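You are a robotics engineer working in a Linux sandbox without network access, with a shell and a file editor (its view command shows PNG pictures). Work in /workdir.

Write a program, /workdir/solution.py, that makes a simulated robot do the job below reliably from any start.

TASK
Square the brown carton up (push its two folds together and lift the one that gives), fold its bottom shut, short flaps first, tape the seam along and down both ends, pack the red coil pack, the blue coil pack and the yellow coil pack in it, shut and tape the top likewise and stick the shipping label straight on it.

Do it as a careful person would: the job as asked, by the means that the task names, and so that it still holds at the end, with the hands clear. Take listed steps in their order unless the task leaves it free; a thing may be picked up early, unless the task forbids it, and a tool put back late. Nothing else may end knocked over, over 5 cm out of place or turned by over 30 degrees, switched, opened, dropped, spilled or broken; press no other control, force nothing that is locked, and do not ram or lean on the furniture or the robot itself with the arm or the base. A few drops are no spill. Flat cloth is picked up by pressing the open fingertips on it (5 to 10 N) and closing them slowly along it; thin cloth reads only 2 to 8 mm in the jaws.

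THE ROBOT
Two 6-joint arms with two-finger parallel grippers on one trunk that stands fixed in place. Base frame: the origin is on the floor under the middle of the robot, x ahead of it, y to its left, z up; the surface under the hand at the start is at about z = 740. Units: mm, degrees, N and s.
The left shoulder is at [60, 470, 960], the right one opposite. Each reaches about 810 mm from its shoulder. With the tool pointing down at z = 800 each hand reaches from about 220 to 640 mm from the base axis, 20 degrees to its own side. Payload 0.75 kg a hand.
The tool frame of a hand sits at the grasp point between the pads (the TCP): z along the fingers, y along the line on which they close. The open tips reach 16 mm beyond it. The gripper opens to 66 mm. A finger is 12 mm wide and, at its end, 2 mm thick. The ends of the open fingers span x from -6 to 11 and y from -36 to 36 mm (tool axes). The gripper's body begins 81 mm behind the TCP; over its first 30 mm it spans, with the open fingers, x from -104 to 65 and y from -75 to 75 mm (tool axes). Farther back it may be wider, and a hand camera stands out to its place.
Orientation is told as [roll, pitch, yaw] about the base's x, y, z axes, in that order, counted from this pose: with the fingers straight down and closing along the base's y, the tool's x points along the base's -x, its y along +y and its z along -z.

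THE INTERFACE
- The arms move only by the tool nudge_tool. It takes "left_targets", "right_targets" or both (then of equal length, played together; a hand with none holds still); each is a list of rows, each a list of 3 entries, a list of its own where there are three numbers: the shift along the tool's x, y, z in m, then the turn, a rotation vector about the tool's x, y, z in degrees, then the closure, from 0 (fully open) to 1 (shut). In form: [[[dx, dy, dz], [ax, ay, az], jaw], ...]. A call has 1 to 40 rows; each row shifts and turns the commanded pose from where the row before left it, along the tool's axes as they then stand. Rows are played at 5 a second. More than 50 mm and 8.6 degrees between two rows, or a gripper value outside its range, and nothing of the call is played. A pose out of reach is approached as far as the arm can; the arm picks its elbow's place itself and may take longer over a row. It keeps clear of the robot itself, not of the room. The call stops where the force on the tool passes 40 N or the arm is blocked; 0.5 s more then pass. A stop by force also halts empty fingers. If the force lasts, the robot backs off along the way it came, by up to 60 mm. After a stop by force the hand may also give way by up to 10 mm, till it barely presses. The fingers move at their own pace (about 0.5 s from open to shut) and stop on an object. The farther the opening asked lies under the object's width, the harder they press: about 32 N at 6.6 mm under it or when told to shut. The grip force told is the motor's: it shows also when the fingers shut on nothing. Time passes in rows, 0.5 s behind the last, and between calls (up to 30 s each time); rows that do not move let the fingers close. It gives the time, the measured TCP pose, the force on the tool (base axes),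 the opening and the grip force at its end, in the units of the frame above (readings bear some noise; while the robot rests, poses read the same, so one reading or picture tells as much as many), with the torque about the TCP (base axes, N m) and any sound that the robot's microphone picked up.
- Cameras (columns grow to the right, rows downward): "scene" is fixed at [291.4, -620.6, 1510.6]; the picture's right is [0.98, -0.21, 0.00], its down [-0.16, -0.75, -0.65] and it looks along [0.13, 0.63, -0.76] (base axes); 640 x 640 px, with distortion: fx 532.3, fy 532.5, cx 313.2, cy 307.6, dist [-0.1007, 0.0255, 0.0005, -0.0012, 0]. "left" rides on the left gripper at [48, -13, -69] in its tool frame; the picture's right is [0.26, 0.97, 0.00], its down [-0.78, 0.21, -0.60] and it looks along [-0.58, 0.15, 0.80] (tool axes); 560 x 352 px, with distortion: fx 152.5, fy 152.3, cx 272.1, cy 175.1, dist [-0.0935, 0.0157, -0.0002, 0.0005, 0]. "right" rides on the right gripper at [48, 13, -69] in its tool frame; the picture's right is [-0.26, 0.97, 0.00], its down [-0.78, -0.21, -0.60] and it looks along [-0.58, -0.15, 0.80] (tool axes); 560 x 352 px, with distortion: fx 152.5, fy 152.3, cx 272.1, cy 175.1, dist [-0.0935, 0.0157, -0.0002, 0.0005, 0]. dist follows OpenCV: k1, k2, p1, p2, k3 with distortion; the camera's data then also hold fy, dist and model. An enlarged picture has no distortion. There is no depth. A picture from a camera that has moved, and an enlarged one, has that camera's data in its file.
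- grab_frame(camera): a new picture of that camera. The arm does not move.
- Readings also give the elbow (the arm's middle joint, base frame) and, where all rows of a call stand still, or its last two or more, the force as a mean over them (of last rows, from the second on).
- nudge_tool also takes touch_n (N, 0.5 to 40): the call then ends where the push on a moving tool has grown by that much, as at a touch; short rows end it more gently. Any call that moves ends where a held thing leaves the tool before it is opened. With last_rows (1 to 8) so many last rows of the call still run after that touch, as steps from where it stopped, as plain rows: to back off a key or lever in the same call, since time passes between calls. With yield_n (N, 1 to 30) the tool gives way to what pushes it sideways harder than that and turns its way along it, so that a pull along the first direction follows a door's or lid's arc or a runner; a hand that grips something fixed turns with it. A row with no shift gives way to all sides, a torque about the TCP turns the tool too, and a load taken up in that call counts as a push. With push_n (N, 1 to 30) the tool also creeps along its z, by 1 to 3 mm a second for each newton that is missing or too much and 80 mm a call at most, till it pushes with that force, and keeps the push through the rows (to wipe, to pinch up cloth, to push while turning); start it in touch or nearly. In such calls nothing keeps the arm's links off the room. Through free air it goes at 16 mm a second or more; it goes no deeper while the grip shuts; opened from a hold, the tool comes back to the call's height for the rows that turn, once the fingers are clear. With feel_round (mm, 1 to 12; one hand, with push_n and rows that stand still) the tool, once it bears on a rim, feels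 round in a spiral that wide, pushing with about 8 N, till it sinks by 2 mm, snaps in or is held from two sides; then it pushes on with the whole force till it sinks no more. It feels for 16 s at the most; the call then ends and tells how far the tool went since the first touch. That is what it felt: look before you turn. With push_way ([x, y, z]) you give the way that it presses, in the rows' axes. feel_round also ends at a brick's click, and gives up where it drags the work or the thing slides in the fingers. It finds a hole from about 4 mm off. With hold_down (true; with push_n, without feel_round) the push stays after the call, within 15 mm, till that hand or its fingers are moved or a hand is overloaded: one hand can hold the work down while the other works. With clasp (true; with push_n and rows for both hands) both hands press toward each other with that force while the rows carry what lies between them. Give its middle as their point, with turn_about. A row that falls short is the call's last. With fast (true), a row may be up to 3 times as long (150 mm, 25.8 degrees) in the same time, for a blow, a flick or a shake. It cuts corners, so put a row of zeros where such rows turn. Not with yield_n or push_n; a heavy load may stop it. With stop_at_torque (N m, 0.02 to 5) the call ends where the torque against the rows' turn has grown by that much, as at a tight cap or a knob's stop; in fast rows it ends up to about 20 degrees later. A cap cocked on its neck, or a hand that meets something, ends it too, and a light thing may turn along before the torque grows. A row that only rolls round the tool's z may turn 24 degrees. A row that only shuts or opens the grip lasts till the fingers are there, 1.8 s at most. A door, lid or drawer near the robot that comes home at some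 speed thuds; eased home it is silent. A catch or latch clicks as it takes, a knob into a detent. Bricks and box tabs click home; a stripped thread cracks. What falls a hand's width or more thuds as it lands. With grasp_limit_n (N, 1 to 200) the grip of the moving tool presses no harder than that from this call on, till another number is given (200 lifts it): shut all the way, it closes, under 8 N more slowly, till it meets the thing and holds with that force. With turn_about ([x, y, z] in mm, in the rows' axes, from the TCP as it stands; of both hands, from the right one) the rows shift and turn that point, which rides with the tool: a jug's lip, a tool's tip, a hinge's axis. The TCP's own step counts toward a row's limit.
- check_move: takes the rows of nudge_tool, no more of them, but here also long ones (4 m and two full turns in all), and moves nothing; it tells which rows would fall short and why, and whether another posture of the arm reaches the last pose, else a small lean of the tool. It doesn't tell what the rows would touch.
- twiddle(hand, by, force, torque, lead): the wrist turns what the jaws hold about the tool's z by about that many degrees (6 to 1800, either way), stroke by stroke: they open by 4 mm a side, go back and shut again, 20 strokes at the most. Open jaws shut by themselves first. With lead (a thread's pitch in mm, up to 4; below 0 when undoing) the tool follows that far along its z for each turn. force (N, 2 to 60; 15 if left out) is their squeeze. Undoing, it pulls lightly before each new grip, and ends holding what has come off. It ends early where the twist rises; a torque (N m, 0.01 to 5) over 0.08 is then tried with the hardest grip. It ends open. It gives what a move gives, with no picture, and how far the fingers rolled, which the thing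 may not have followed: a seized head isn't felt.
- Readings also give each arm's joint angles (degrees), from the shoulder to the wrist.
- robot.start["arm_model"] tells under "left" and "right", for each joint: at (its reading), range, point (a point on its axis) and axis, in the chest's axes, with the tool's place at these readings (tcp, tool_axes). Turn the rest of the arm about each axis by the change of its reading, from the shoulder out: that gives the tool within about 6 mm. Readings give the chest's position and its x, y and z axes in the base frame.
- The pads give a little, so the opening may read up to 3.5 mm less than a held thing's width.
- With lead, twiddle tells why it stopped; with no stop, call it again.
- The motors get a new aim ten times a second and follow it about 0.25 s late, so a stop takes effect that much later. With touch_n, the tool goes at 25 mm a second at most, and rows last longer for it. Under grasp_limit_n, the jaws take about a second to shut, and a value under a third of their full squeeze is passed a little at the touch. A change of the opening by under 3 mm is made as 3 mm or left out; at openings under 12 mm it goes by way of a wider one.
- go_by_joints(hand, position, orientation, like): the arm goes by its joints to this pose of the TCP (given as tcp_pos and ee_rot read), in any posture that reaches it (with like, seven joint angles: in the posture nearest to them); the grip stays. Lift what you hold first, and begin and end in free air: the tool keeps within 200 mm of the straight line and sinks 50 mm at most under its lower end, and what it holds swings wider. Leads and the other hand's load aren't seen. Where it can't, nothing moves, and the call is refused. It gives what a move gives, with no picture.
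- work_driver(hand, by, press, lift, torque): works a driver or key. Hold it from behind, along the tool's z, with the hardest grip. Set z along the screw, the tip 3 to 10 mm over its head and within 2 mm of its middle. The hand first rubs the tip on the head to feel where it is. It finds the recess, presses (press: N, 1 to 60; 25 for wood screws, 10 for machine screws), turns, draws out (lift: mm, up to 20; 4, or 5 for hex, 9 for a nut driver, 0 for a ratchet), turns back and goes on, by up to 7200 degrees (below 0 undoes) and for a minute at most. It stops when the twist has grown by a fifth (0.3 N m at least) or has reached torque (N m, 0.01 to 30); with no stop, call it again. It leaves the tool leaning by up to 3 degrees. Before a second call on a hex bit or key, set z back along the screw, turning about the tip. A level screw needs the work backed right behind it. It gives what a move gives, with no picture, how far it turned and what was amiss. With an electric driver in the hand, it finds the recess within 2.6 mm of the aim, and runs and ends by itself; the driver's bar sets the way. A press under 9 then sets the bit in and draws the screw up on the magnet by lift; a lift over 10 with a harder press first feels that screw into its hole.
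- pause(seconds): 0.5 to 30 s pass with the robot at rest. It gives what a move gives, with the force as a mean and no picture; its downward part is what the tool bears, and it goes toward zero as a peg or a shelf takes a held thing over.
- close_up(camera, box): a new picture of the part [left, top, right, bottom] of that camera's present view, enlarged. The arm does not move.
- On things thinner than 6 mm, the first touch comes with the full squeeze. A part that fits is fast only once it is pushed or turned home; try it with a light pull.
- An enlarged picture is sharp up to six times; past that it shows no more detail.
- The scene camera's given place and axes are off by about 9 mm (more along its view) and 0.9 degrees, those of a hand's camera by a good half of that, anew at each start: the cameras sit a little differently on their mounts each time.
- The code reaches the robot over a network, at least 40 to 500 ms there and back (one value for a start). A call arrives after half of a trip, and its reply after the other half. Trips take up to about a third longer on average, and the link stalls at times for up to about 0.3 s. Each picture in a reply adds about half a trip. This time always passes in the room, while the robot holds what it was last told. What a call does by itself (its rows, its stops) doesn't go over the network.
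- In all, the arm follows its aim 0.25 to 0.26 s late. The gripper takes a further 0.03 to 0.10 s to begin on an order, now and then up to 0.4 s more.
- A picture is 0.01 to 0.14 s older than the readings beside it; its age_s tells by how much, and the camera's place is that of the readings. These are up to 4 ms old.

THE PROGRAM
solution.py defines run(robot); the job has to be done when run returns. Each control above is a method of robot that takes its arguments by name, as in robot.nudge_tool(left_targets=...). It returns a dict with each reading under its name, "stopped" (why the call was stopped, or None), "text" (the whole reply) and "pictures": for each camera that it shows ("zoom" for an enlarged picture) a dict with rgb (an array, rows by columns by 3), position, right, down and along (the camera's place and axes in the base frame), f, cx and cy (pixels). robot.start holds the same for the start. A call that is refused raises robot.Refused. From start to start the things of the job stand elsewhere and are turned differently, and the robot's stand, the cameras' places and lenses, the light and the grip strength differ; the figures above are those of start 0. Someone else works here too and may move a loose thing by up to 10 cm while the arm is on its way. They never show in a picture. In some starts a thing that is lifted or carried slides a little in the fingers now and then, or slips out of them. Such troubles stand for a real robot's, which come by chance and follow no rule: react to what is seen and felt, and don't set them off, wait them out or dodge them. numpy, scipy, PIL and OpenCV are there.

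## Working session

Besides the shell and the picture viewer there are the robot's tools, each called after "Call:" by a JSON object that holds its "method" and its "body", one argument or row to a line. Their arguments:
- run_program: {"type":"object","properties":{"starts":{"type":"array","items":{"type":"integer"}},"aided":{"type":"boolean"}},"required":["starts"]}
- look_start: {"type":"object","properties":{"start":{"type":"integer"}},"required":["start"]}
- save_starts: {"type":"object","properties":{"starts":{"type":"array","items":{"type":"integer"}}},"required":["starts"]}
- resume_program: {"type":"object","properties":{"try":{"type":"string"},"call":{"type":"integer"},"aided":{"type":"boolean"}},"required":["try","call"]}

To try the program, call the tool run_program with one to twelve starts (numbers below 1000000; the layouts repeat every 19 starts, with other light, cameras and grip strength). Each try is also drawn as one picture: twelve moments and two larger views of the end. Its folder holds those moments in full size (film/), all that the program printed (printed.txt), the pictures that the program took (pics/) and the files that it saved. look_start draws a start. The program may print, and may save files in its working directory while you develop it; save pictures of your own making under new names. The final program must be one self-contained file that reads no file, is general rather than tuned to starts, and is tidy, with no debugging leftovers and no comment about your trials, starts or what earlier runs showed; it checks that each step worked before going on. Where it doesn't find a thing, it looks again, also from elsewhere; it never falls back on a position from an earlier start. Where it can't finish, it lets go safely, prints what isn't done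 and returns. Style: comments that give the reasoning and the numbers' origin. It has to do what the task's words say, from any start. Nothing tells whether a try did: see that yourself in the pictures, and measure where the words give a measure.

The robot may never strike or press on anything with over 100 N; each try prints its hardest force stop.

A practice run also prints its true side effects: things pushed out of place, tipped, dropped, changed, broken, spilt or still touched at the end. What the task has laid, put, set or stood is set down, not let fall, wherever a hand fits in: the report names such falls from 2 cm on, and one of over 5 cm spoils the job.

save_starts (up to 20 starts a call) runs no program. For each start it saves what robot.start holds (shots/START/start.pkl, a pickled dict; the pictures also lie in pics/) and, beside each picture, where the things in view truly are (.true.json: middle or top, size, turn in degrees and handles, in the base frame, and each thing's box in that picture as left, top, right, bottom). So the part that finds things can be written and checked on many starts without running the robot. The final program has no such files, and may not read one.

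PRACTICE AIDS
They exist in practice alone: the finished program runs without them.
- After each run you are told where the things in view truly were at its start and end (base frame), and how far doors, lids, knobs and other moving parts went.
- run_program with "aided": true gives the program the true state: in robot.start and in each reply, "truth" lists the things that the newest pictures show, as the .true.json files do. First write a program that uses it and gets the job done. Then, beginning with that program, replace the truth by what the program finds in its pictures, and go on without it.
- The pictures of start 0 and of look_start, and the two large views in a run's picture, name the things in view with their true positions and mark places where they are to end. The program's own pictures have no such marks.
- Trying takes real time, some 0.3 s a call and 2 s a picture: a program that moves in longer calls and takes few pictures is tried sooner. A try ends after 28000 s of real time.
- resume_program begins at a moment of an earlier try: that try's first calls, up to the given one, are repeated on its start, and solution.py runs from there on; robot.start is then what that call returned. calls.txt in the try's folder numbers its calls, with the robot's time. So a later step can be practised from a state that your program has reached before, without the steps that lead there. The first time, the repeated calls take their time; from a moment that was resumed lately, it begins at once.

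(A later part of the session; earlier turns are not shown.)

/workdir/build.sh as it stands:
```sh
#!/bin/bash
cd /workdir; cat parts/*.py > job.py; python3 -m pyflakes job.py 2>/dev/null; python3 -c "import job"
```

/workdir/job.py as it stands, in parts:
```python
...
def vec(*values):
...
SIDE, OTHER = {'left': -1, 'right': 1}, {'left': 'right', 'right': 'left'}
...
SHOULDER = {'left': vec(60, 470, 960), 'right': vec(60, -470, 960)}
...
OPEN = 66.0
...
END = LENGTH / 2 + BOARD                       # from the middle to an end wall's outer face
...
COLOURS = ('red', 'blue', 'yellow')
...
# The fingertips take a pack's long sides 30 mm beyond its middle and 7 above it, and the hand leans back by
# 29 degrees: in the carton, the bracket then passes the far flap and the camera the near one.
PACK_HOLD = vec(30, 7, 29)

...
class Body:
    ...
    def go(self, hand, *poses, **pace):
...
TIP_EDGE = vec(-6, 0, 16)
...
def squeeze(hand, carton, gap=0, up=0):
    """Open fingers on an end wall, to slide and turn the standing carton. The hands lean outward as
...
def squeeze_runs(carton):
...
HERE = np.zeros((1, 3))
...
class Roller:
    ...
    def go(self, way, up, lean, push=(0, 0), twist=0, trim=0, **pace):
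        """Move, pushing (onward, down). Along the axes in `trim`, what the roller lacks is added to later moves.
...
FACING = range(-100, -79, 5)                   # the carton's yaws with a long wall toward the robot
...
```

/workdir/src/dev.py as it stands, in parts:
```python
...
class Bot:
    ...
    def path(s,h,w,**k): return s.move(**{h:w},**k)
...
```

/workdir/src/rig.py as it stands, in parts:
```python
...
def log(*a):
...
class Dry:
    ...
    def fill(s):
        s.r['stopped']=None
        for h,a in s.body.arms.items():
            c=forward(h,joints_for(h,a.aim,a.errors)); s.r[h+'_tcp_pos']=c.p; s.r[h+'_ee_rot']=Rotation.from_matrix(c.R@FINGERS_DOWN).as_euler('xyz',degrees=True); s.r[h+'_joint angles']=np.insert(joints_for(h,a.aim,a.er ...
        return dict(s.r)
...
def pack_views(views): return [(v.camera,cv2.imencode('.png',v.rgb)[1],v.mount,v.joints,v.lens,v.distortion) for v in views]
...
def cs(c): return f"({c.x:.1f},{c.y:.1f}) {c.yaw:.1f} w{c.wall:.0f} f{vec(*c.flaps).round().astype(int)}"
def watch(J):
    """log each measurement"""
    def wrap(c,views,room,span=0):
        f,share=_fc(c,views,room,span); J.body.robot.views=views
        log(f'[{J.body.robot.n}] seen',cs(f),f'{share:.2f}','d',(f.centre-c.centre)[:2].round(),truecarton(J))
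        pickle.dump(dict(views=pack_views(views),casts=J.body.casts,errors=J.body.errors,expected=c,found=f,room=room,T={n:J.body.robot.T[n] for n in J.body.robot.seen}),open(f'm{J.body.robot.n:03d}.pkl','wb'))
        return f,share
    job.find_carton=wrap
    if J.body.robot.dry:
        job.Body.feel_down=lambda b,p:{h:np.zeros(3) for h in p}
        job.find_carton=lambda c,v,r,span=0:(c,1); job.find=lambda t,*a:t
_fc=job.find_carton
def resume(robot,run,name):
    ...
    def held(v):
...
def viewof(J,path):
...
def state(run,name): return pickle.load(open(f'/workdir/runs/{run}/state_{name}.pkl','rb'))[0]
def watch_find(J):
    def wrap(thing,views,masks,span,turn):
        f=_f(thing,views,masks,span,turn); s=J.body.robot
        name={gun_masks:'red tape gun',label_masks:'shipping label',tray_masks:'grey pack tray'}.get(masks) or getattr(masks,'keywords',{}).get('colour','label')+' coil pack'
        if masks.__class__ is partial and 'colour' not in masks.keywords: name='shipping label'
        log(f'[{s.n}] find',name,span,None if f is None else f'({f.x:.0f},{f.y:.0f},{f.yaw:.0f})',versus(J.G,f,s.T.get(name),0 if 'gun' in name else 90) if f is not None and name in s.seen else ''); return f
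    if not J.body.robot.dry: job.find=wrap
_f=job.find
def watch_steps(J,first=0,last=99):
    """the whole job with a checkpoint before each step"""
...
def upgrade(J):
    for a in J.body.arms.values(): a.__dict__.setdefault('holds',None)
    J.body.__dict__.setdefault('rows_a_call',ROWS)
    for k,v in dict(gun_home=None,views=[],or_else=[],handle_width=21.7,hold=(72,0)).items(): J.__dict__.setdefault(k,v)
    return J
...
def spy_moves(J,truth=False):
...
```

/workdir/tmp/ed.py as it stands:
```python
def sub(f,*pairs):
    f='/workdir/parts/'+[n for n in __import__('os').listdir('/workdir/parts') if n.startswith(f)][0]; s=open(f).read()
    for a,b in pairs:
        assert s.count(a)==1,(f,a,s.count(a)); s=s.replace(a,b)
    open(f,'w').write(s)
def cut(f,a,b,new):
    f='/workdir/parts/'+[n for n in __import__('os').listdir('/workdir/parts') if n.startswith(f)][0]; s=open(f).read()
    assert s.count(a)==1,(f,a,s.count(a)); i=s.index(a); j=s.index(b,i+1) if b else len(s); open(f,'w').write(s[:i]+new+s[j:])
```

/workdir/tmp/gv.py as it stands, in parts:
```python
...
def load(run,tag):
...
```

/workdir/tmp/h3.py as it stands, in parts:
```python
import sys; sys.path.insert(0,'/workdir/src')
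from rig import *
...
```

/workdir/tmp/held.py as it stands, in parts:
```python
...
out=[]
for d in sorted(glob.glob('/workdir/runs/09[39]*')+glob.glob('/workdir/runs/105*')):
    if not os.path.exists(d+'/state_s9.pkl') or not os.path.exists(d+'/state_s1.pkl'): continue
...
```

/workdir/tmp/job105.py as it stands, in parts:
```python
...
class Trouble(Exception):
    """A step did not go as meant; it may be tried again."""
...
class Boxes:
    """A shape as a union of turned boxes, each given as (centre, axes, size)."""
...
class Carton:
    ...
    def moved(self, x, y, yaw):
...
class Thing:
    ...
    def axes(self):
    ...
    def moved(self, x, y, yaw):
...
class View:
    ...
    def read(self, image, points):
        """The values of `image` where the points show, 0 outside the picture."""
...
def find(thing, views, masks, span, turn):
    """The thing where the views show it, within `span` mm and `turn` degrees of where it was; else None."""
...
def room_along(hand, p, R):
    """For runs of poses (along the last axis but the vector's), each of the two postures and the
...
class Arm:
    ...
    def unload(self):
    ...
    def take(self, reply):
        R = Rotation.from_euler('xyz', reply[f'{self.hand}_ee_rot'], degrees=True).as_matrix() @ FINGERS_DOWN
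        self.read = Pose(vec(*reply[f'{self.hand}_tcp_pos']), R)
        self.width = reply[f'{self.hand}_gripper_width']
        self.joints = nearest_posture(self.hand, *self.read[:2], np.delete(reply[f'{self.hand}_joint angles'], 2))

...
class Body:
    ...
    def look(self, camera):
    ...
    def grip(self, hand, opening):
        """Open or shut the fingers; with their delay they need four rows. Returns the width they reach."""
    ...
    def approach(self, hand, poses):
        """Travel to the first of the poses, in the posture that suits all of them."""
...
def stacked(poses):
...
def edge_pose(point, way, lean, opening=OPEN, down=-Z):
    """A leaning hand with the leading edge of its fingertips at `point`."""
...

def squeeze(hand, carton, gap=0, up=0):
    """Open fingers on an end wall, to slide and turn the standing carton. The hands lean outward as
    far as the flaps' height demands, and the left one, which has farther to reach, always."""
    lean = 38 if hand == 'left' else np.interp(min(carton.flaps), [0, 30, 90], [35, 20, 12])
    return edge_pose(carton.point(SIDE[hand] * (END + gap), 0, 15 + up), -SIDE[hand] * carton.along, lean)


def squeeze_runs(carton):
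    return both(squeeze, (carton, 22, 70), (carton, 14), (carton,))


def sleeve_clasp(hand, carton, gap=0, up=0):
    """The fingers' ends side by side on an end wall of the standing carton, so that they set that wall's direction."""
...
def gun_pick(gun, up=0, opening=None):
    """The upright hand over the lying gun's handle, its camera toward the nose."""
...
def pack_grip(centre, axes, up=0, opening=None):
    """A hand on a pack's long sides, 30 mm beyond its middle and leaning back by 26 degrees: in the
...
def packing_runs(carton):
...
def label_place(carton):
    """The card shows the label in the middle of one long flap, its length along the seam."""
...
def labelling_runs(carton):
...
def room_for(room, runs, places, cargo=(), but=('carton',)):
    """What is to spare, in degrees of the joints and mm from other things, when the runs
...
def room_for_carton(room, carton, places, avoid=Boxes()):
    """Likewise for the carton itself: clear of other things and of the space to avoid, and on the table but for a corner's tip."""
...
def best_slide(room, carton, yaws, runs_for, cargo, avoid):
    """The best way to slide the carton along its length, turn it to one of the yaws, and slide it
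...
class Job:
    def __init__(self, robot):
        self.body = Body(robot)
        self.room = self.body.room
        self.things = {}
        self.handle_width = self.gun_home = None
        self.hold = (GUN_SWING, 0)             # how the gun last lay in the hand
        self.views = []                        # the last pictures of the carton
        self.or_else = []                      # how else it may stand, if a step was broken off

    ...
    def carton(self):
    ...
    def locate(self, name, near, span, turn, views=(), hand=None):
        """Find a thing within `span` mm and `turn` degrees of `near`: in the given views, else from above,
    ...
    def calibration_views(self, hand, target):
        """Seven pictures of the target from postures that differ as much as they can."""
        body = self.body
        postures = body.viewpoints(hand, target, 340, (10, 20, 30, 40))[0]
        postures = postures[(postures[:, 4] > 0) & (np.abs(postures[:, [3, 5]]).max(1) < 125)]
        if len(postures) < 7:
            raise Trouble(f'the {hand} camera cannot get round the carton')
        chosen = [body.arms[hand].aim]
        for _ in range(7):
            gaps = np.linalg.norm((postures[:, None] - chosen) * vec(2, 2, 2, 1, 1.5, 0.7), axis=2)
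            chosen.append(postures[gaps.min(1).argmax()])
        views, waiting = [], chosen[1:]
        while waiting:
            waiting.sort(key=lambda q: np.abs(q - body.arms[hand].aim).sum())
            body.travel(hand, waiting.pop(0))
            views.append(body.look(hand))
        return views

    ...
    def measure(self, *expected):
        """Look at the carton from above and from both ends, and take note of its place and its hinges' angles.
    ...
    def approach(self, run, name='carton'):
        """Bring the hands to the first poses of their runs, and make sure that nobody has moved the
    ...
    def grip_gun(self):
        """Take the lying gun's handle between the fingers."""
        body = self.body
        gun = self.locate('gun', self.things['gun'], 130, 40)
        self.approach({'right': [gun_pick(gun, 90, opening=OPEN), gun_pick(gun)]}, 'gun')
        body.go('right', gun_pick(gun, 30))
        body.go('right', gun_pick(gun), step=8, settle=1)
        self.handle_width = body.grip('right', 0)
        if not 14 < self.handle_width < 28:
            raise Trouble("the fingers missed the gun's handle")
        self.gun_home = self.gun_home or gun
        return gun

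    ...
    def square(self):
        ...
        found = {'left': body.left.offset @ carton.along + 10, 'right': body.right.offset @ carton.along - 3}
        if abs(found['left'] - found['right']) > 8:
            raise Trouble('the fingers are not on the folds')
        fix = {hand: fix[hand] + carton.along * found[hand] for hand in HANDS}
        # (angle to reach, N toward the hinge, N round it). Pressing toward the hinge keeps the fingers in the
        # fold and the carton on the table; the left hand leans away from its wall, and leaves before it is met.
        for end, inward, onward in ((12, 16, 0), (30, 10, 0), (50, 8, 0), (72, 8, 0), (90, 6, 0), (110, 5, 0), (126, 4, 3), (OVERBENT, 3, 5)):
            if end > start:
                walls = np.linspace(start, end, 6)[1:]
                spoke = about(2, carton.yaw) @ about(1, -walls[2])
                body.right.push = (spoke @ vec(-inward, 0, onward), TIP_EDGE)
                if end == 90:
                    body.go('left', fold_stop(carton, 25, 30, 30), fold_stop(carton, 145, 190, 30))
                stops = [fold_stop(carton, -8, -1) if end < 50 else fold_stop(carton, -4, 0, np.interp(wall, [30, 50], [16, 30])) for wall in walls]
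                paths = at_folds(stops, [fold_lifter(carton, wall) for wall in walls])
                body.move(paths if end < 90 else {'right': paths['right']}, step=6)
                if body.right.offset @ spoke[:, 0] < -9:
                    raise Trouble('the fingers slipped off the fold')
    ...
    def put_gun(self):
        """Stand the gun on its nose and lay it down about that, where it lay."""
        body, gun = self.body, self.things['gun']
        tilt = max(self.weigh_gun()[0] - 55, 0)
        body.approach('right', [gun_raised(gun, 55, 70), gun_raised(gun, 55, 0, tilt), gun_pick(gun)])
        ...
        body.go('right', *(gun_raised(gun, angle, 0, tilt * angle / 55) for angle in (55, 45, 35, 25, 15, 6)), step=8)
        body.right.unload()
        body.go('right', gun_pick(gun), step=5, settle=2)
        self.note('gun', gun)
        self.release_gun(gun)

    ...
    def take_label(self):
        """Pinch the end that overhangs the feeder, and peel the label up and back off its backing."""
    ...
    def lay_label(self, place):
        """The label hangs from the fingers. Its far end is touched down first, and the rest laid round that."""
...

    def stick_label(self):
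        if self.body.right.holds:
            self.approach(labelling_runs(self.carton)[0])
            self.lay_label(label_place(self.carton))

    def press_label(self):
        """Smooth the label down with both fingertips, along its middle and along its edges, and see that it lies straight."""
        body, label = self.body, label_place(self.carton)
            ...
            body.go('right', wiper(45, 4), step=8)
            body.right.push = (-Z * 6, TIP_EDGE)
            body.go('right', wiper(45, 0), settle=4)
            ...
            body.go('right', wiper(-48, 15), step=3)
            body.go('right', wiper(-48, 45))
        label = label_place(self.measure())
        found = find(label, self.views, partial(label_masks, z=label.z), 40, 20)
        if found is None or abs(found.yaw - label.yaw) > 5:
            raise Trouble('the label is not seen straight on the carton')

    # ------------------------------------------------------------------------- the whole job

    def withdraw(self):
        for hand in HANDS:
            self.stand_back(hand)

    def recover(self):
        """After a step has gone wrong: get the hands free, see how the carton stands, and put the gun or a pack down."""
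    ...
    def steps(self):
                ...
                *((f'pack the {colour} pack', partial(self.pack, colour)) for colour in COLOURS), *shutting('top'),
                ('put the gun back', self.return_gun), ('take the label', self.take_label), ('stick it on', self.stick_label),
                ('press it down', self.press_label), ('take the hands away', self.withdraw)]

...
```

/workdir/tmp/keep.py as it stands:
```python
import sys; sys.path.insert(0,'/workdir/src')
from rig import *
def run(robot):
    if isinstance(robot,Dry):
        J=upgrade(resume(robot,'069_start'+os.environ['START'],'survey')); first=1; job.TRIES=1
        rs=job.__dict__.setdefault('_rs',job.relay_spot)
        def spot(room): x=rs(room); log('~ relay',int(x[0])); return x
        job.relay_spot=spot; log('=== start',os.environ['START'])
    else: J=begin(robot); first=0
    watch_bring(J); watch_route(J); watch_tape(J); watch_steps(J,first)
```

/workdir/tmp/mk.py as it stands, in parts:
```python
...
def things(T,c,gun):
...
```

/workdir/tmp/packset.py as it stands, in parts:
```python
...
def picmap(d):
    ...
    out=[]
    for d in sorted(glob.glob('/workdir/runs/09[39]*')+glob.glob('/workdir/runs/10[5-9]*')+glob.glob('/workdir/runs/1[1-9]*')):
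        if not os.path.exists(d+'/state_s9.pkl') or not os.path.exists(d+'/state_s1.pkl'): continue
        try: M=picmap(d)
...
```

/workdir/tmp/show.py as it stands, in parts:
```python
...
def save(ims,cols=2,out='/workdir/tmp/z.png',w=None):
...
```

```bash
cd /workdir && nproc; grep -h "TROUBLE" runs/09[3-9]*/log.txt runs/10*/log.txt | sed 's/^\[[0-9]*\] //; s/\[.*//; s/stopped in row [0-9]*//' | cut -c1-150 | sort | uniq -c | sort -rn | head -30; grep -B3 -A8 "TROUBLE" runs/105_start1019/log.txt | cut -c1-150; grep -B3 -A6 "TROUBLE" runs/105_start1025/log.txt | cut -c1-150
```

```text
2
      5 TROUBLE tape the top: the tape does not cover the seam and both ends 
      5 TROUBLE tape the bottom: the tape does not cover the seam and both ends 
      5 TROUBLE pack the blue pack: the blue is not to be seen 
      5 TROUBLE fold the bottom's short flaps: the right arm does not reach the work 
      2 TROUBLE stand it upright:  (left hand): the force on the tool passed its limit at 40 N (the readings are from after the stop); the commanded pose is n
      2 TROUBLE square the carton up:  (left hand): the force on the tool passed its limit at 40 N (the readings are from after the stop); the commanded pose 
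      2 TROUBLE press it down: refused: the controller broke the call off; the robot may have moved 
      2 TROUBLE pack the red pack:  (left hand): the held thing left the tool; the commanded pose is now the measured one 
      2 TROUBLE lay it on its side:  (left hand): the force on the tool passed its limit at 40 N (the readings are from after the stop); the commanded pose is
      2 TROUBLE end 
      1 TROUBLE the right arm cannot follow its path 
      1 TROUBLE tape the bottom:  (right hand): the held thing left the tool; the commanded pose is now the measured one 
      1 TROUBLE tape the bottom:  (right hand): the force on the tool passed its limit at 52 N (the readings are from after the stop); the commanded pose is n
      1 TROUBLE stand it bottom up: the carton does not stay square 
      1 TROUBLE stand it bottom up: the carton does not look as it should 
      1 TROUBLE pack the yellow pack:  (left hand): the held thing left the tool; the commanded pose is now the measured one 
      1 TROUBLE pack the red pack: the red is not to be seen 
      1 TROUBLE pack the red pack: the red has been moved 
      1 TROUBLE pack the red pack: the fingers missed the red pack 
      1 TROUBLE pack the red pack: a pack has not gone down 
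      1 TROUBLE pack the blue pack:  (left hand): the held thing left the tool; the commanded pose is now the measured one 
      1 TROUBLE fold the bottom's short flaps: a short flap is not creased 
      1 TROUBLE fold the bottom's long flaps: a long flap is not creased 
[340] find red coil pack 130 None 
[342] find red coil pack 200 (323,16,16) [-5.8 -1.3  0.7]
[347] find red coil pack 8 (328,18,15) [-0.7  0.3 -0.2]
[350] TROUBLE pack the red pack: the fingers missed the red pack ['pack2161', 'take_pack2125']
[350] recover
[363] seen (454.3,-159.9) -80.0 w90 f[1 0 0 1] 0.92 d [-0.  0.] true [ 454.1 -160.5  792. ] -79.4 lb90 rb90 lt0 rt0 bt1 Ft0 lw90
~ pack  19
[365] find red coil pack 130 (377,30,12) [-2.3 -2.9 -0.6]
[370] find red coil pack 8 (379,33,12) [-0.2  0.  -0.2]
[388] seen (454.3,-160.1) -80.0 w90 f[1 0 0 2] 0.95 d [ 0. -0.] true [ 454.1 -160.5  792. ] -79.4 rb90 lb90 rt0 lt0 bt1 Ft1 lw90
## checkpoint s10 call 388 t None
~ pack  19
~ tapi 362,-187,-35 11
[228] find red tape gun 130 (346,-490,-50) [ 0.4 -1.1  0.8]
[236] !! ['stopped in row 6 (right hand): the held thing left the tool; the commanded pose is now the measured one']
[236] TROUBLE tape the bottom: stopped in row 6 (right hand): the held thing left the tool; the commanded pose is now the measured one ['seal2078', 't
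[236] recover
[246] seen (362.6,-187.4) -35.0 w91 f[85 84 45 40] 0.87 d [0. 0.] true [ 362.8 -187.6  866. ] -35.1 lb86 rb86 Fb44 bb45 lt0 rt0 lw90
~ tapi  11
[248] find red tape gun 130 (345,-489,-51) [ 0.2 -0.   1.2]
[309] heard [' snap']
[310] tape [70. -0.] [ 3. -1. -5.] -146,-43:![  2  -4 -13] -128,-43F5:r -128,-29F6:r -128,-10F6:r -96,16:r -50,16:r 25,16:rrrrr 70,16:rr 82,16:r 92,16
```

```bash
cd /workdir && python3 - <<'E'
import sys; sys.path.insert(0,'tmp')
from ed import *
sub('60',("        self.width = reply[f'{self.hand}_gripper_width']\n","        self.width, self.force = reply[f'{self.hand}_gripper_width'], np.linalg.norm(reply[f'{self.hand}_ft_force'])\n"))
sub('80',("""                walls = np.linspace(start, end, 6)[1:]
""","""                # A stretched arm's friction reads as up to 20 N more, so the left hand eases off short of the 40 N stop.
                fix['left'] -= carton.along * 0.7 * max(body.left.force - 28, 0)
                walls = np.linspace(start, end, 6)[1:]
"""),("body.right.push = (-Z * 6, TIP_EDGE)","body.right.push = (-Z * 4.5, TIP_EDGE)"))
E
./build.sh; grep '## check' runs/105_start1009/log.txt | head -2; cat > solution.py <<'E'
import sys; sys.path.insert(0,'/workdir/src')
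from rig import *
def run(robot):
    J=resume(robot,'105_start1009','s1'); body=J.body; arm=body.right; s=body.robot
    gun=J.locate('gun',J.things['gun'],130,40); J.approach({'right':[gun_pick(gun,90,opening=OPEN),gun_pick(gun)]},'gun'); out=[]
    for d in (0,-50,-25,25,40):
        g=gun.moved(*(gun.centre+gun.axes[:,0]*d)[:2],gun.yaw)
        body.go('right',gun_pick(g,60,OPEN)); body.go('right',gun_pick(g),step=8,settle=1); w=body.grip('right',0); v=body.look('right')
        f=job._f(g,[v],gun_masks,60,10) if hasattr(job,'_f') else job.find(g,[v],gun_masks,60,10)
        log(d,w,f and ((g.centre-f.centre)@gun.axes).round(1)); out.append((d,g,pack_views([v]),body.casts,body.errors))
        body.grip('right',OPEN); body.go('right',gun_pick(g,60))
    pickle.dump(out,open('/workdir/tmp/gungrip.pkl','wb'))
    body.go('right',gun_pick(gun,90)); spy_moves(J); watch_steps(J,1,2)
E
```

```text
## checkpoint s1 call 38 t None
## checkpoint s2 call 51 t None
```

Call:
{"method": "resume_program", "body": {
  "try": "105_start1009",
  "call": 38,
  "aided": true
}}

```text
start 1009: the program ran to its end; ended at 274 s after 98 calls; force stops 0; side effects: none; picture: runs/109_start1009/film.png
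truly, at the start (base frame, mm): brown carton middle [417.0, -138.0, 742.0], turned -84.0 degrees; red coil pack middle [437.0, 259.0, 766.0], turned -105.0 degrees; brown carton inside top [373.0, -143.0, 818.0], turned -84.0 degrees; blue coil pack middle [412.0, 174.0, 766.0], turned -107.0 degrees; yellow coil pack middle [387.0, 90.0, 766.0], turned -104.0 degrees; shipping label middle [619.0, -282.0, 815.0], turned -62.0 degrees; grey pack tray middle [412.0, 174.0, 747.0], turned -106.0 degrees; brown carton left bottom flap middle [329.0, -112.0, 748.0], turned to 0.0 degrees (shut 90.0, open 0.0); brown carton front bottom flap middle [329.0, -147.0, 742.0], turned to 0.0 degrees (shut 90.0, open 0.0); brown carton left wall middle [414.0, -103.0, 748.0], turned to 2.0 degrees (shut 90.0, open 0.0); brown carton left top flap middle [498.0, -94.0, 748.0], turned to 0.0 degrees (shut 90.0, open 0.0); blue work shirt middle [626.0, 288.0, 784.0], its own corners (two of the hem, then the upper outer ends) [[533.0, 280.0, 743.0], [636.0, 305.0, 742.0], [545.0, 164.0, 752.0], [558.0, 347.0, 741.0]], the middle of its top edge [734.0, 256.0, 745.0], 12% lying open; brown carton back bottom flap middle [344.0, -296.0, 751.0], turned to 0.0 degrees (shut 90.0, open 0.0); brown carton back wall middle [433.0, -287.0, 751.0], turned to 178.0 degrees (shut 90.0, open 0.0); brown carton front top flap middle [506.0, -129.0, 742.0], turned to 0.0 degrees (shut 90.0, open 0.0); brown carton right bottom flap middle [352.0, -331.0, 744.0], turned to -0.0 degrees (shut 90.0, open 0.0)
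truly, at the end (base frame, mm): brown carton middle [369.0, -161.0, 742.0], turned -74.0 degrees; red coil pack middle [437.0, 259.0, 766.0], turned -105.0 degrees; blue coil pack middle [412.0, 174.0, 766.0], turned -107.0 degrees; yellow coil pack middle [387.0, 90.0, 766.0], turned -104.0 degrees; shipping label middle [619.0, -282.0, 815.0], turned -62.0 degrees; brown carton back bottom flap middle [288.0, -199.0, 895.0], turned to 0.0 degrees (shut 90.0, open 0.0); brown carton back wall middle [373.0, -175.0, 895.0], turned to 95.7 degrees (shut 90.0, open 0.0); brown carton left bottom flap middle [259.0, -83.0, 819.0], turned to 0.0 degrees (shut 90.0, open 0.0); brown carton left wall middle [341.0, -60.0, 819.0], turned to 84.3 degrees (shut 90.0, open 0.0); brown carton right bottom flap middle [320.0, -298.0, 818.0], turned to -0.0 degrees (shut 90.0, open 0.0); brown carton left top flap middle [423.0, -37.0, 818.0], turned to 0.3 degrees (shut 90.0, open 0.0); brown carton back top flap middle [459.0, -151.0, 895.0], turned to 0.0 degrees (shut 90.0, open 0.0); brown carton right wall middle [401.0, -275.0, 818.0], turned to 84.3 degrees (shut 90.0, open 0.0); brown carton right top flap middle [483.0, -252.0, 818.0], turned to -0.0 degrees (shut 90.0, open 0.0); grey pack tray middle [412.0, 174.0, 747.0], turned -106.0 degrees; brown carton front bottom flap middle [284.0, -185.0, 742.0], turned to 0.0 degrees (shut 90.0, open 0.0)
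truly, parts that move: brown carton left bottom flap turns from 90 (shut) to 0 (open) degrees: 0 at the start, 0 to 0 on the way, 0 at the end; brown carton front bottom flap turns from 90 (shut) to 0 (open) degrees: 0 at the start, 0 to 0 on the way, 0 at the end; brown carton left wall turns from 90 (shut) to 0 (open) degrees: 2 at the start, 2 to 135 on the way, 84.3 at the end; brown carton left top flap turns from 90 (shut) to 0 (open) degrees: 0 at the start, 0 to 0.4 on the way, 0.3 at the end; brown carton back bottom flap turns from 90 (shut) to 0 (open) degrees: 0 at the start, 0 to 0 on the way, 0 at the end; brown carton back wall turns from 90 (shut) to 0 (open) degrees: 178 at the start, 45 to 178 on the way, 95.7 at the end; brown carton front top flap turns from 90 (shut) to 0 (open) degrees: 0 at the start, 0 to 0.5 on the way, 0.5 at the end; brown carton right bottom flap turns from 90 (shut) to 0 (open) degrees: -0 at the start, -0 to -0 on the way, -0 at the end
```

```bash
cd /workdir && grep -v "force \[" runs/109*/log.txt | cut -c1-130 | grep -v "^\[[0-9]*\] \(9[0-9][0-9]\|1[01][0-9][0-9]\) "; cat runs/109*/printed.txt | tail
```

```text
[41] find red tape gun 130 (400,-577,-98) [ 3.5  0.5 -0.5]
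[49] find red tape gun 60 (399,-578,-96) [ 2.7 -0.5  0.6]
0 21.8 [-1.   0.7  0. ]
[55] find red tape gun 60 (399,-576,-96) [3.3 1.8 0.8]
-50 21.8 [-48.7   0.4   0. ]
[61] find red tape gun 60 (399,-575,-97) [3.  2.4 0.4]
-25 21.8 [-23.2   0.7   0. ]
[67] find red tape gun 60 (398,-579,-97) [ 3.2 -1.   0.2]
25 21.8 [23.3  1.1  0. ]
[73] find red tape gun 60 (400,-579,-96) [ 4.5 -1.6  1.2]
40 21.8 [38.  -0.3  0. ]
[79] find red tape gun 130 (399,-578,-97) [ 3.9 -0.2  0.4]
[90] find red tape gun 130 (352,-595,-48) [ 4.  -0.8 -0. ]
## checkpoint s2 call 90 t None
[107] seen (385.3,-230.9) -74.3 w2 f[0 0 0 0] 1.00 d [  3. -16.] true [ 386.3 -230.8  746. ] -74.2 lb0 rb0 Fb0 bb0 rt0 bt0 lt0 lw2
[113] 1836 l F[-4  5  4] off[1 0 0] w66.0 r F[-6  1  4] off[0 2 0] w66.0 
[118] 1843 l F[-14  28  10] off[1 5 1] w66.0 r F[11 -8 -8] off[ 5 -4  2] w66.0 
[119] 1863 l F[-13  28  11] off[1 5 1] w66.0 r F[ 16 -18  -7] off[-3 -2 -7] w66.0 
[120] 1863 l F[ 6 -9 -4] off[1 4 1] w66.0 r F[ 16 -13  -2] off[-2 -3 -8] w66.0 
[121] 1863 l F[ 4 -4 -2] off[2 4 0] w66.0 r F[10 -9  2] off[ 0 -6 -8] w66.0 
[122] 1863 l F[ 0  1 -4] off[2 4 0] w66.0 r F[ -2 -10  10] off[ 1 -6 -3] w65.0 
[124] 1863 r F[-14 -11  13] off[ 0 -2  0] w65.4 
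[125] 1863 r F[-12  -6  13] off[-2  3  1] w65.4 
[126] 1863 r F[-10  -6   8] off[-4  8 -3] w65.6 
[127] 1863 r F[-12 -15  16] off[-2  2  2] w65.2 
[136] seen (370.3,-164.6) -74.3 w84 f[0 0 0 0] 0.99 d [ 5. -6.] true [ 371.4 -165.3  818.5] -74.4 bb0 lb0 rb0 lt0 bt0 rt0 lw84
## checkpoint s3 call 136 t None
```

```bash
cd /workdir && python3 - <<'E'
import sys; sys.path.insert(0,'tmp')
from ed import *
sub('80',("""        if not 14 < self.handle_width < 28:
            raise Trouble("the fingers missed the gun's handle")
""","""        found = find(gun, [body.look('right')], gun_masks, 60, 10) or gun
        if not 14 < self.handle_width < 28 or np.linalg.norm(found.centre - gun.centre) > 12:
            raise Trouble("the fingers missed their place on the gun's handle")
"""))
E
./build.sh; cat > tmp/lab.py <<'E'
import sys,re; sys.path.insert(0,'/workdir/src'); sys.path.insert(0,'/workdir/tmp')
from rig import *
from packset import picmap
out=[];ims=[]
for d in sorted(glob.glob('/workdir/runs/09[39]*')+glob.glob('/workdir/runs/105*')):
    if not os.path.exists(d+'/state_s17.pkl') or not os.path.exists(d+'/state_s1.pkl'): continue
    M=picmap(d); J,n,_=pickle.load(open(d+'/state_s17.pkl','rb')); v=viewof(J,M[n]); out.append((d[18:],pack_views([v]),J.body.casts,J.body.errors,J.things['label']))
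    im=cv2.resize(v.rgb[:300,110:460],(233,200),interpolation=cv2.INTER_AREA); cv2.putText(im,d[23:],(2,195),0,.5,(255,0,255),1); ims.append(im)
pickle.dump(out,open('/workdir/tmp/lab.pkl','wb')); print(len(out)); save(ims[:15],5)
E
python3 tmp/lab.py
```

```text
15
```

View /workdir/tmp/z.png

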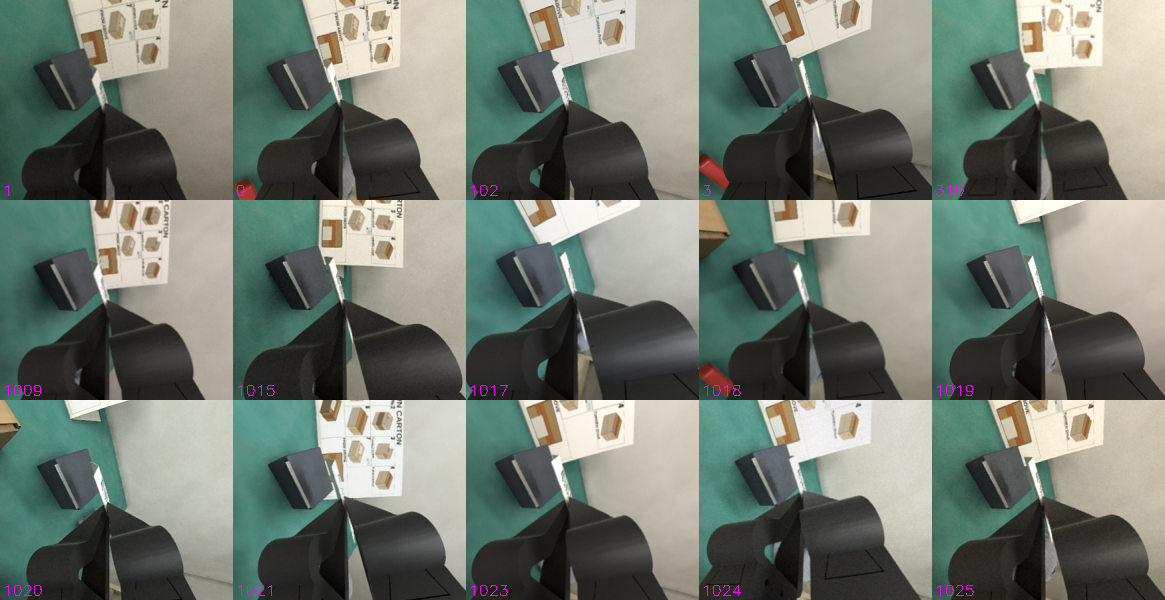

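```bash
cd /workdir && python3 - <<'E'
import sys; sys.path.insert(0,'tmp')
from ed import *
sub('80',("""        body = self.body
        if body.right.holds:
            return
        label = self.locate('label'""","""        body = self.body
        label = self.locate('label'"""),
("""        body.right.unload()
        body.go('right', at(-41, 6, opening=8), settle=3)""","""        body.right.unload()
        self.label_laid = True
        body.go('right', at(-41, 6, opening=8), settle=3)"""),
("""    def stick_label(self):
        if self.body.right.holds:
            self.approach(labelling_runs(self.carton)[0])
            self.lay_label(label_place(self.carton))

""",""),
(", and see that it lies straight.\"\"\"",".\"\"\""),
("""            body.go('right', wiper(-48, 45))
        label = label_place(self.measure())
        found = find(label, self.views, partial(label_masks, z=label.z), 40, 20)
        if found is None or""","""            body.go('right', wiper(-48, 45))

    def stick_label(self):
        if not self.label_laid:
            if not self.body.right.holds:
                self.take_label()
            self.approach(labelling_runs(self.carton)[0])
            self.lay_label(label_place(self.carton))
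        self.press_label()
        label = label_place(self.measure())
        found = find(label, self.views, partial(label_masks, z=label.z), 40, 20)
        self.label_laid = found is not None
        if found is None or"""),
("""('put the gun back', self.return_gun), ('take the label', self.take_label), ('stick it on', self.stick_label),
                ('press it down', self.press_label), ('take the hands away', self.withdraw)]""",
"""('put the gun back', self.return_gun), ('stick the label on', self.stick_label), ('take the hands away', self.withdraw)]"""),
("""        self.handle_width = self.gun_home = None
""","""        self.handle_width = self.gun_home = None
        self.label_laid = False
"""))
s=open('src/rig.py').read()
s=s.replace("hold=(72,0)).items()","hold=(72,0),label_laid=False).items()").replace("a.__dict__.setdefault('holds',None)","a.__dict__.setdefault('holds',None); a.__dict__.setdefault('force',0)")
s=s.replace("s.r[h+'_tcp_pos']=c.p;","s.r[h+'_tcp_pos']=c.p; s.r[h+'_ft_force']=[0,0,0];")
s=s.replace("job.find_carton=lambda c,v,r,span=0:(c,1);","job.find_held_pack=lambda v,c:PACK_HOLD; job.find_carton=lambda c,v,r,span=0:(c,1);")
s=s.replace("    if not J.body.robot.dry: job.find=wrap\n","""    def held(v,c): h=_fp(v,c); log(f'[{J.body.robot.n}] hold',c,h if h is None else h.round()); return h
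    if not J.body.robot.dry: job.find=wrap; job.find_held_pack=held
_fp=job.find_held_pack
""")
open('src/rig.py','w').write(s)
E
./build.sh; cp src/whole.py solution.py; cat dryall.sh; time ./dryall.sh 0 1 3 7 14 1009 1012 1015 1017 1018 1019 1020 1021 1022 1023 1024 1025 2>&1 | cut -c1-250
```

```text
#!/bin/bash
cd /workdir; ./build.sh; cp solution.py tmp/keep.py; cp src/whole.py solution.py; timeout 570 python3 dry.py ${@:-0 1 3 7 8 13 14 15} | grep -v "dry ok" | uniq | cut -c1-300; cp tmp/keep.py solution.py
grep -v "^## check\|tape \[\|relay\|pack \|recover\|GAVE" tmp/log.txt | uniq | cut -c1-200 | tr '\n' ' ' | sed 's/===/\n/g' | cut -c1-500
pack the red pack: the left arm cannot follow its path

 start 0 ~ tapi 362,-184,-35 11 ~ <lam 345,-163,-85 22 ~ fold  13 ~ tapi 374,-229,-45 10 ~ labe 341,-75,-80 11 
 start 1 ~ tapi 372,-204,-40 8 ~ <lam 373,-171,-80 21 ~ fold  13 ~ tapi 400,-200,-40 16 ~ labe 376,-62,-80 21 
 start 3 ~ tapi 365,-177,-35 8 ~ <lam 379,-179,-80 19 ~ fold  17 ~ tapi 410,-148,-35 9 ~ labe  13 
 start 7 ~ tapi 361,-186,-35 10 ~ <lam 367,-181,-80 20 ~ fold 455,-120,-85 11 ~ fold  11 ~ tapi 404,-160,-35 13 ~ labe  10 
 start 14 ~ tapi 398,-196,-40 4 ~ <lam 404,-193,-80 16 
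 start 1009 ~ tapi 390,-200,-40 7 ~ <lam 376,-197,-80 18 ~ fold 440,-110,-90 15 ~ fold  15 ~ tapi 391,-146,-35 5 ~ labe  18 
 start 1012 ~ tapi 367,-187,-35 9 ~ <lam 378,-169,-80 21 
 start 1015 ~ tapi 372,-204,-40 8 ~ <lam 372,-128,-80 22 ~ fold 446,-110,-85 13 ~ fold  13 ~ tapi 390,-135,-30 0 ~ labe  11 
 start 1017 ~ tapi 362,-184,-35 11 ~ <lam 345,-163,-85 22 ~ fold  17 ~ tapi 374,-95,-30 -3 ~ labe 400,-20,-90 16 
 start 1018 ~ tapi 362,-184,-35 11 ~ <lam 345,-163,-85 22 ~ fold  15 ~ tapi 385,-110,-30 5 ~ labe  11 
 start 1019 ~ tapi 375,-187,-35 6 ~ <lam 386,-169,-80 20 ~ fold 446,-110,-85 13 ~ fold  13 ~ tapi 405,-175,-35 15 ~ labe  15 
 start 1020 ~ tapi 364,-189,-35 11 ~ <lam 346,-167,-85 21 ~ fold  13 ~ tapi 400,-140,-30 3 ~ labe 426,-95,-90 22 
 start 1021 ~ tapi 398,-196,-40 4 ~ <lam 404,-193,-80 16 
 start 1022 ~ tapi 362,-184,-35 11 ~ <lam 345,-163,-85 22 ~ fold  13 ~ tapi 383,-120,-30 8 ~ labe 417,-80,-90 20 
 start 1023 ~ tapi 360,-190,-35 11 ~ <lam 353,-110,-85 22 ~ fold  18 ~ tapi 367,-95,-30 -4 ~ labe 410,-30,-90 18 
 start 1024 ~ tapi 362,-184,-35 11 ~ <lam 345,-163,-85 22 ~ fold  13 ~ tapi 383,-130,-30 7 ~ labe 409,-85,-90 20 
 start 1025 ~ tapi 358,-186,-35 11 ~ <lam 351,-106,-85 22 ~ fold  18 ~ tapi 367,-95,-30 -5 ~ labe 401,-25,-90 19 
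real	7m23.447s
user	7m21.884s
sys	0m2.245s
```

```bash
cd /workdir && grep -B4 "TROUBLE" tmp/log.txt | cut -c1-200; cat > tmp/p3.py <<'E'
import sys; sys.path.insert(0,'/workdir/src')
from rig import *
for run in sorted(glob.glob('/workdir/runs/105*'))+sorted(glob.glob('/workdir/runs/099*')):
    J=pickle.load(open(run+'/state_s1.pkl','rb'))[0]; o=[]
    for col in COLOURS:
        p=J.things[col]; x=[]
        for lean in (22,26,29):
            poses=[pack_grip(p.centre,p.axes,up,hold=(30,7,lean)) for up in (70,35,0)]
            q,room=room_along('left',*stacked(poses)); x.append(int(room.max()))
        o.append((col[0],int(p.x),int(p.y),int(p.yaw),x,q[room.argmax(),-1].round().astype(int).tolist() if room.max()<5 else ''))
    print(run[14:],*o)
E
python3 tmp/p3.py
```

```text
~ relay -11
~ relay -11
~ relay 16
## checkpoint s9 call 333 t None
[339] TROUBLE pack the red pack: the left arm cannot follow its path ['pack2200', 'bring2029', 'slide2014', 'move1049']
--
~ relay -4
~ relay -4
~ relay 22
## checkpoint s9 call 307 t None
[313] TROUBLE pack the red pack: the left arm cannot follow its path ['pack2200', 'bring2029', 'slide2014', 'move1049']
--
~ relay -11
~ relay -11
~ relay 16
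## checkpoint s9 call 327 t None
[333] TROUBLE pack the red pack: the left arm cannot follow its path ['pack2200', 'bring2029', 'slide2014', 'move1049']
105_start1009 ('r', 438, 262, -14, [15, 9, 6], '') ('b', 412, 177, -17, [20, 15, 13], '') ('y', 385, 94, -14, [30, 26, 24], '')
105_start1012 ('r', 425, 306, 3, [16, 13, 12], '') ('b', 427, 216, 0, [24, 21, 20], '') ('y', 428, 129, 3, [31, 32, 32], '')
105_start1015 ('r', 440, 362, 2, [12, 8, 6], '') ('b', 440, 275, 0, [18, 15, 13], '') ('y', 440, 187, 2, [29, 26, 24], '')
105_start1017 ('r', 379, 190, 5, [27, 25, 25], '') ('b', 374, 277, 2, [16, 15, 15], '') ('y', 368, 368, 6, [9, 8, 9], '')
105_start1018 ('r', 318, 331, 15, [16, 17, 19], '') ('b', 335, 244, 13, [24, 24, 25], '') ('y', 359, 159, 16, [35, 35, 35], '')
105_start1019 ('r', 420, 130, -3, [32, 29, 27], '') ('b', 427, 218, -5, [21, 18, 16], '') ('y', 435, 308, 0, [15, 11, 10], '')
105_start1020 ('r', 356, 328, -2, [8, 7, 8], '') ('b', 348, 241, -5, [16, 14, 14], '') ('y', 349, 153, -2, [26, 25, 24], '')
105_start1021 ('r', 472, 202, -5, [26, 22, 19], '') ('b', 465, 115, -7, [27, 28, 28], '') ('y', 456, 28, -4, [11, 16, 17], '')
105_start1022 ('r', 350, 328, 1, [10, 9, 10], '') ('b', 346, 238, 0, [18, 17, 17], '') ('y', 354, 152, 2, [29, 28, 27], '')
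105_start1023 ('r', 348, 380, 1, [5, 4, 7], '') ('b', 347, 292, -1, [12, 11, 12], '') ('y', 348, 202, 2, [23, 23, 23], '')
105_start1024 ('r', 348, 326, 1, [10, 9, 11], '') ('b', 343, 241, -1, [18, 17, 17], '') ('y', 345, 149, 0, [28, 27, 27], '')
105_start1025 ('r', 337, 382, 2, [5, 5, 8], '') ('b', 338, 294, 0, [12, 12, 13], '') ('y', 340, 206, 3, [23, 22, 23], '')
099_start0 ('r', 366, 329, -12, [5, 1, 2], [28, 15, 139, -109, 8, 122]) ('b', 343, 244, -14, [11, 9, 8], '') ('y', 320, 159, -11, [21, 20, 19], '')
099_start102 ('r', 394, 284, 1, [16, 14, 13], '') ('b', 391, 196, 0, [24, 22, 21], '') ('y', 392, 109, 2, [33, 33, 32], '')
099_start213 ('r', 311, 320, 2, [11, 12, 14], '') ('b', 316, 232, 0, [19, 19, 20], '') ('y', 320, 146, 4, [30, 30, 30], '')
099_start3 ('r', 394, 287, -9, [11, 7, 6], '') ('b', 375, 201, -14, [17, 14, 12], '') ('y', 356, 117, -10, [27, 25, 23], '')
099_start310 ('r', 441, 304, 0, [16, 13, 11], '') ('b', 436, 216, -1, [24, 20, 19], '') ('y', 432, 127, -1, [31, 30, 29], '')
099_start427 ('r', 337, 329, 5, [12, 12, 13], '') ('b', 345, 242, 2, [19, 18, 19], '') ('y', 354, 156, 5, [30, 29, 29], '')
```

```bash
cd /workdir && grep -n "pack " tmp/log.txt | grep '~' | tr '\n' ' ' | sed 's/[0-9]*:~ pack//g' | cut -c1-600; cat > tmp/p4.py <<'E'
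import sys; sys.path.insert(0,'/workdir/src')
from rig import *
for run in ('105_start1012','105_start1021','105_start1009','105_start1019','105_start1015'):
    J=state(run,'s9'); c=J.carton; print(run,cs(c))
    for lean in (26,29):
        job.PACK_HOLD[2]=lean
        o=[]
        for r in packing_runs(c):
            q,room=room_along('right',*stacked(r['right'])); o.append((int(room.max()),q[room.argmax(),0].round().astype(int).tolist(),int(room_for(J.room,[r],HERE)[0])))
        there,stops=best_slide(J.room,c,FACING,packing_runs,(),Boxes())
        print('  ',lean,o,int(room_for_carton(J.room,c,HERE)[0]),int(there),[cs(s)[:22] for s in stops[::2]])
E
python3 tmp/p4.py
```

```text
  13   13   13   13   13   13  392,-91,-100 22   22   22   14   14   14   11   11   11   15   15   15   16   16   16   15   15   15   15   15   15   13   13   13   13   13   13   18   18   18   13   13   13   18   18   18 
105_start1012 (453.0,-161.5) -81.1 w90 f[2 1 1 2]
   26 [(31, [40, 24, 78, -12, 61, 36], 22), (31, [41, 25, 77, -29, 72, 36], 22), (19, [40, 24, 79, 7, 49, 31], 19)] 19 22 ['(453.0,-161.5) -81.1 w', '(446.0,-122.1) -80.0 w']
   29 [(27, [41, 22, 81, -15, 57, 38], 22), (32, [41, 23, 81, -31, 68, 38], 22), (14, [41, 22, 82, 4, 45, 34], 14)] 19 22 ['(448.3,-131.8) -81.1 w', '(450.0,-122.0) -100.0 ']
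105_start1021 (413.0,-282.1) -80.5 w91 f[1 1 1 2]
   26 [(16, [30, 5, 105, -9, 51, 25], 16), (30, [30, 6, 105, -30, 59, 31], 22), (10, [29, 5, 106, 15, 43, 14], 10)] 32 15 ['(399.8,-203.2) -80.5 w', '(406.7,-163.9) -100.0 ']
   29 [(12, [30, 4, 108, -11, 47, 27], 12), (27, [31, 4, 108, -32, 55, 33], 22), (6, [30, 4, 109, 14, 39, 16], 6)] 32 15 ['(393.1,-163.8) -80.5 w', '(394.9,-153.9) -100.0 ']
105_start1009 (389.5,-153.4) -81.2 w90 f[ 1 -1  3  0]
   26 [(27, [46, 16, 90, -15, 58, 44], 22), (37, [47, 17, 89, -30, 71, 44], 22), (12, [46, 16, 91, 3, 45, 39], 12)] 43 20 ['(389.5,-153.4) -81.2 w', '(396.5,-114.1) -100.0 ']
   29 [(25, [47, 15, 92, -18, 55, 47], 22), (38, [48, 15, 92, -33, 68, 46], 22), (9, [47, 15, 93, -1, 41, 43], 9)] 43 20 ['(389.5,-153.4) -81.2 w', '(396.5,-114.1) -100.0 ']
105_start1019 (454.4,-160.1) -80.3 w90 f[1 0 2 1]
   26 [(31, [40, 24, 77, -12, 61, 35], 22), (31, [41, 25, 77, -29, 71, 35], 22), (19, [40, 24, 78, 7, 50, 30], 19)] 55 22 ['(454.4,-160.1) -80.3 w', '(447.5,-120.7) -80.0 w']
   29 [(27, [41, 23, 80, -15, 57, 37], 22), (32, [41, 23, 80, -31, 68, 37], 22), (15, [40, 22, 81, 5, 45, 33], 15)] 55 22 ['(449.4,-130.5) -80.3 w', '(451.1,-120.6) -100.0 ']
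105_start1015 (441.2,-239.5) -80.4 w91 f[ 2 -1  1  2]
   26 [(22, [33, 13, 94, -10, 54, 28], 22), (35, [34, 14, 94, -29, 63, 32], 22), (14, [32, 13, 95, 13, 45, 20], 14)] 23 22 ['(431.1,-180.3) -80.4 w', '(436.4,-120.5) -95.0 w']
   29 [(18, [34, 12, 97, -12, 50, 30], 18), (32, [34, 12, 97, -32, 59, 34], 22), (9, [33, 12, 98, 11, 41, 21], 9)] 23 22 ['(426.1,-150.7) -80.4 w', '(433.1,-111.3) -100.0 ']
```

```bash
cd /workdir && sed -n 2012,2015p job.py; cat > tmp/p4.py <<'E'
import sys; sys.path.insert(0,'/workdir/src')
from rig import *
J=state('105_start1021','s9'); c=J.carton
there,stops=best_slide(J.room,c,FACING,packing_runs,(),Boxes()); way=[c]
for stop in stops:
    b,e=((k.x,k.y,k.yaw) for k in (way[-1],stop)); way+=[stop.moved(*p) for p in np.linspace(b,e,int(abs(e[2]-b[2]))//15+2)[1:]]
poses=squeeze_runs(way[0])['left']+[squeeze('left',k) for k in way]+[squeeze('left',way[-1],15),squeeze('left',way[-1],20,60)]
q,room=room_along('left',*stacked(poses)); print(room); print(q[room.argmax()].round().astype(int)); print([cs(k)[:22] for k in way])
E
python3 tmp/p4.py
```

```text
        self.approach({hand: squeeze_runs(way[0])[hand] + [squeeze(hand, carton) for carton in way] for hand in HANDS})
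        body.move(both(squeeze, (way[0], 15)))
        body.move(both(squeeze, (way[0],)), step=8)
        for before, after in itertools.pairwise(way):
[-6. -6.]
[[ 57  53  46  19  47 -32]
 [ 58  61  45  21  41 -35]
 [ 58  66  35  19  45 -32]
 [ 58  66  35  19  45 -32]
 [ 53  41  85  42  25 -61]
 [ 49  45  77  44  36 -72]
 [ 46  51  65  42  48 -79]
 [ 45  49  68  43  48 -81]
 [ 43  48  71  44  47 -83]
 [ 43  42  70  40  53 -78]]
['(413.0,-282.1) -80.5 w', '(393.1,-163.8) -80.5 w', '(393.1,-163.8) -90.2 w', '(393.1,-163.8) -100.0 ', '(394.9,-153.9) -100.0 ']
```

```bash
cd /workdir && python3 - <<'E'
import sys; sys.path.insert(0,'tmp')
from ed import *
sub('30',("vec(30, 7, 29)","vec(30, 7, 28)"),("# 29 degrees: in","# 28 degrees: in"))
cut('70','def squeeze(','def squeeze_runs(','''def squeeze(hand, carton, gap=0, up=0):
    """Open fingers on an end wall, to slide and turn the standing carton. The right hand leans outward as
    far as the flaps' height demands; the left one has farther to reach, and leans more for that."""
    point = carton.point(SIDE[hand] * (END + gap), 0, 15 + up)
    if hand == 'left':
        lean = np.interp(np.linalg.norm((point - SHOULDER[hand])[:2]), [650, 720], [38, 55])
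    else:
        lean = np.interp(min(carton.flaps), [0, 30, 90], [35, 20, 12])
    return edge_pose(point, -SIDE[hand] * carton.along, lean)


''')
E
./build.sh; python3 tmp/p4.py
```

```text
[11.3 11.3]
[[ 56  48  63  43  28 -55]
 [ 56  56  62  59  22 -72]
 [ 57  59  59  64  22 -76]
 [ 57  59  59  64  22 -76]
 [ 53  41  85  42  25 -61]
 [ 49  45  77  44  36 -72]
 [ 46  51  65  42  48 -79]
 [ 45  49  68  43  48 -81]
 [ 43  48  71  44  47 -83]
 [ 43  42  70  40  53 -78]]
['(413.0,-282.1) -80.5 w', '(393.1,-163.8) -80.5 w', '(393.1,-163.8) -90.2 w', '(393.1,-163.8) -100.0 ', '(394.9,-153.9) -100.0 ']
```

```bash
cd /workdir && time ./dryall.sh 14 1012 1021 1009 1015 1019 7 1023 2>&1 | cut -c1-250;  grep -n "pack " tmp/log.txt | grep '~' | tr '\n' ' ' | sed 's/[0-9]*:~ pack//g' | cut -c1-600; grep "relay" tmp/log.txt | tr '\n' ' ' | sed 's/~ relay//g'
```

```text
 start 14 ~ tapi 398,-196,-40 4 ~ <lam 404,-193,-80 16 ~ fold 408,-162,-90 11 ~ fold  11 ~ tapi 423,-185,-40 14 ~ labe  14 
 start 1012 ~ tapi 367,-187,-35 9 ~ <lam 378,-169,-80 21 ~ fold 445,-110,-85 13 ~ fold  13 ~ tapi 402,-146,-35 7 ~ labe  12 
 start 1021 ~ tapi 398,-196,-40 4 ~ <lam 404,-193,-80 16 ~ fold 408,-162,-90 11 ~ fold  11 ~ tapi 423,-185,-40 14 ~ labe  14 
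 start 1009 ~ tapi 390,-200,-40 7 ~ <lam 376,-197,-80 18 ~ fold 440,-110,-90 15 ~ fold  15 ~ tapi 391,-146,-35 5 ~ labe  18 
 start 1015 ~ tapi 372,-204,-40 8 ~ <lam 372,-128,-80 22 ~ fold 431,-102,-90 18 ~ fold  18 ~ tapi 408,-172,-40 6 ~ labe 396,-103,-80 22 
 start 1019 ~ tapi 375,-187,-35 6 ~ <lam 386,-169,-80 20 ~ fold 445,-110,-85 13 ~ fold  13 ~ tapi 404,-175,-35 15 ~ labe  15 
 start 7 ~ tapi 361,-186,-35 10 ~ <lam 367,-181,-80 20 ~ fold 444,-110,-85 13 ~ fold  13 ~ tapi 403,-166,-35 15 ~ labe 383,-143,-50 22 
 start 1023 ~ tapi 360,-190,-35 11 ~ <lam 353,-110,-85 22 ~ fold  18 ~ tapi 367,-95,-30 -4 ~ labe 410,-30,-90 18 
 408,-162,-100 15   15   15   15   15   15  408,-162,-100 15   15   15   12   12   12   12   12   12   15   15   15   14   14   14   19   19   19 
 -11  -11  15  -12  -12  -12  -4  22  22  22  22  22  -11  -11  15  -12  -12  -12  -5  22  22  22  22  22  3  3  22  22  22  22  -12  22  22  22  22  22  -13  22  22  22  22  22  17  17  17  17  17  17 
real	5m6.531s
user	4m59.269s
sys	0m2.123s
```

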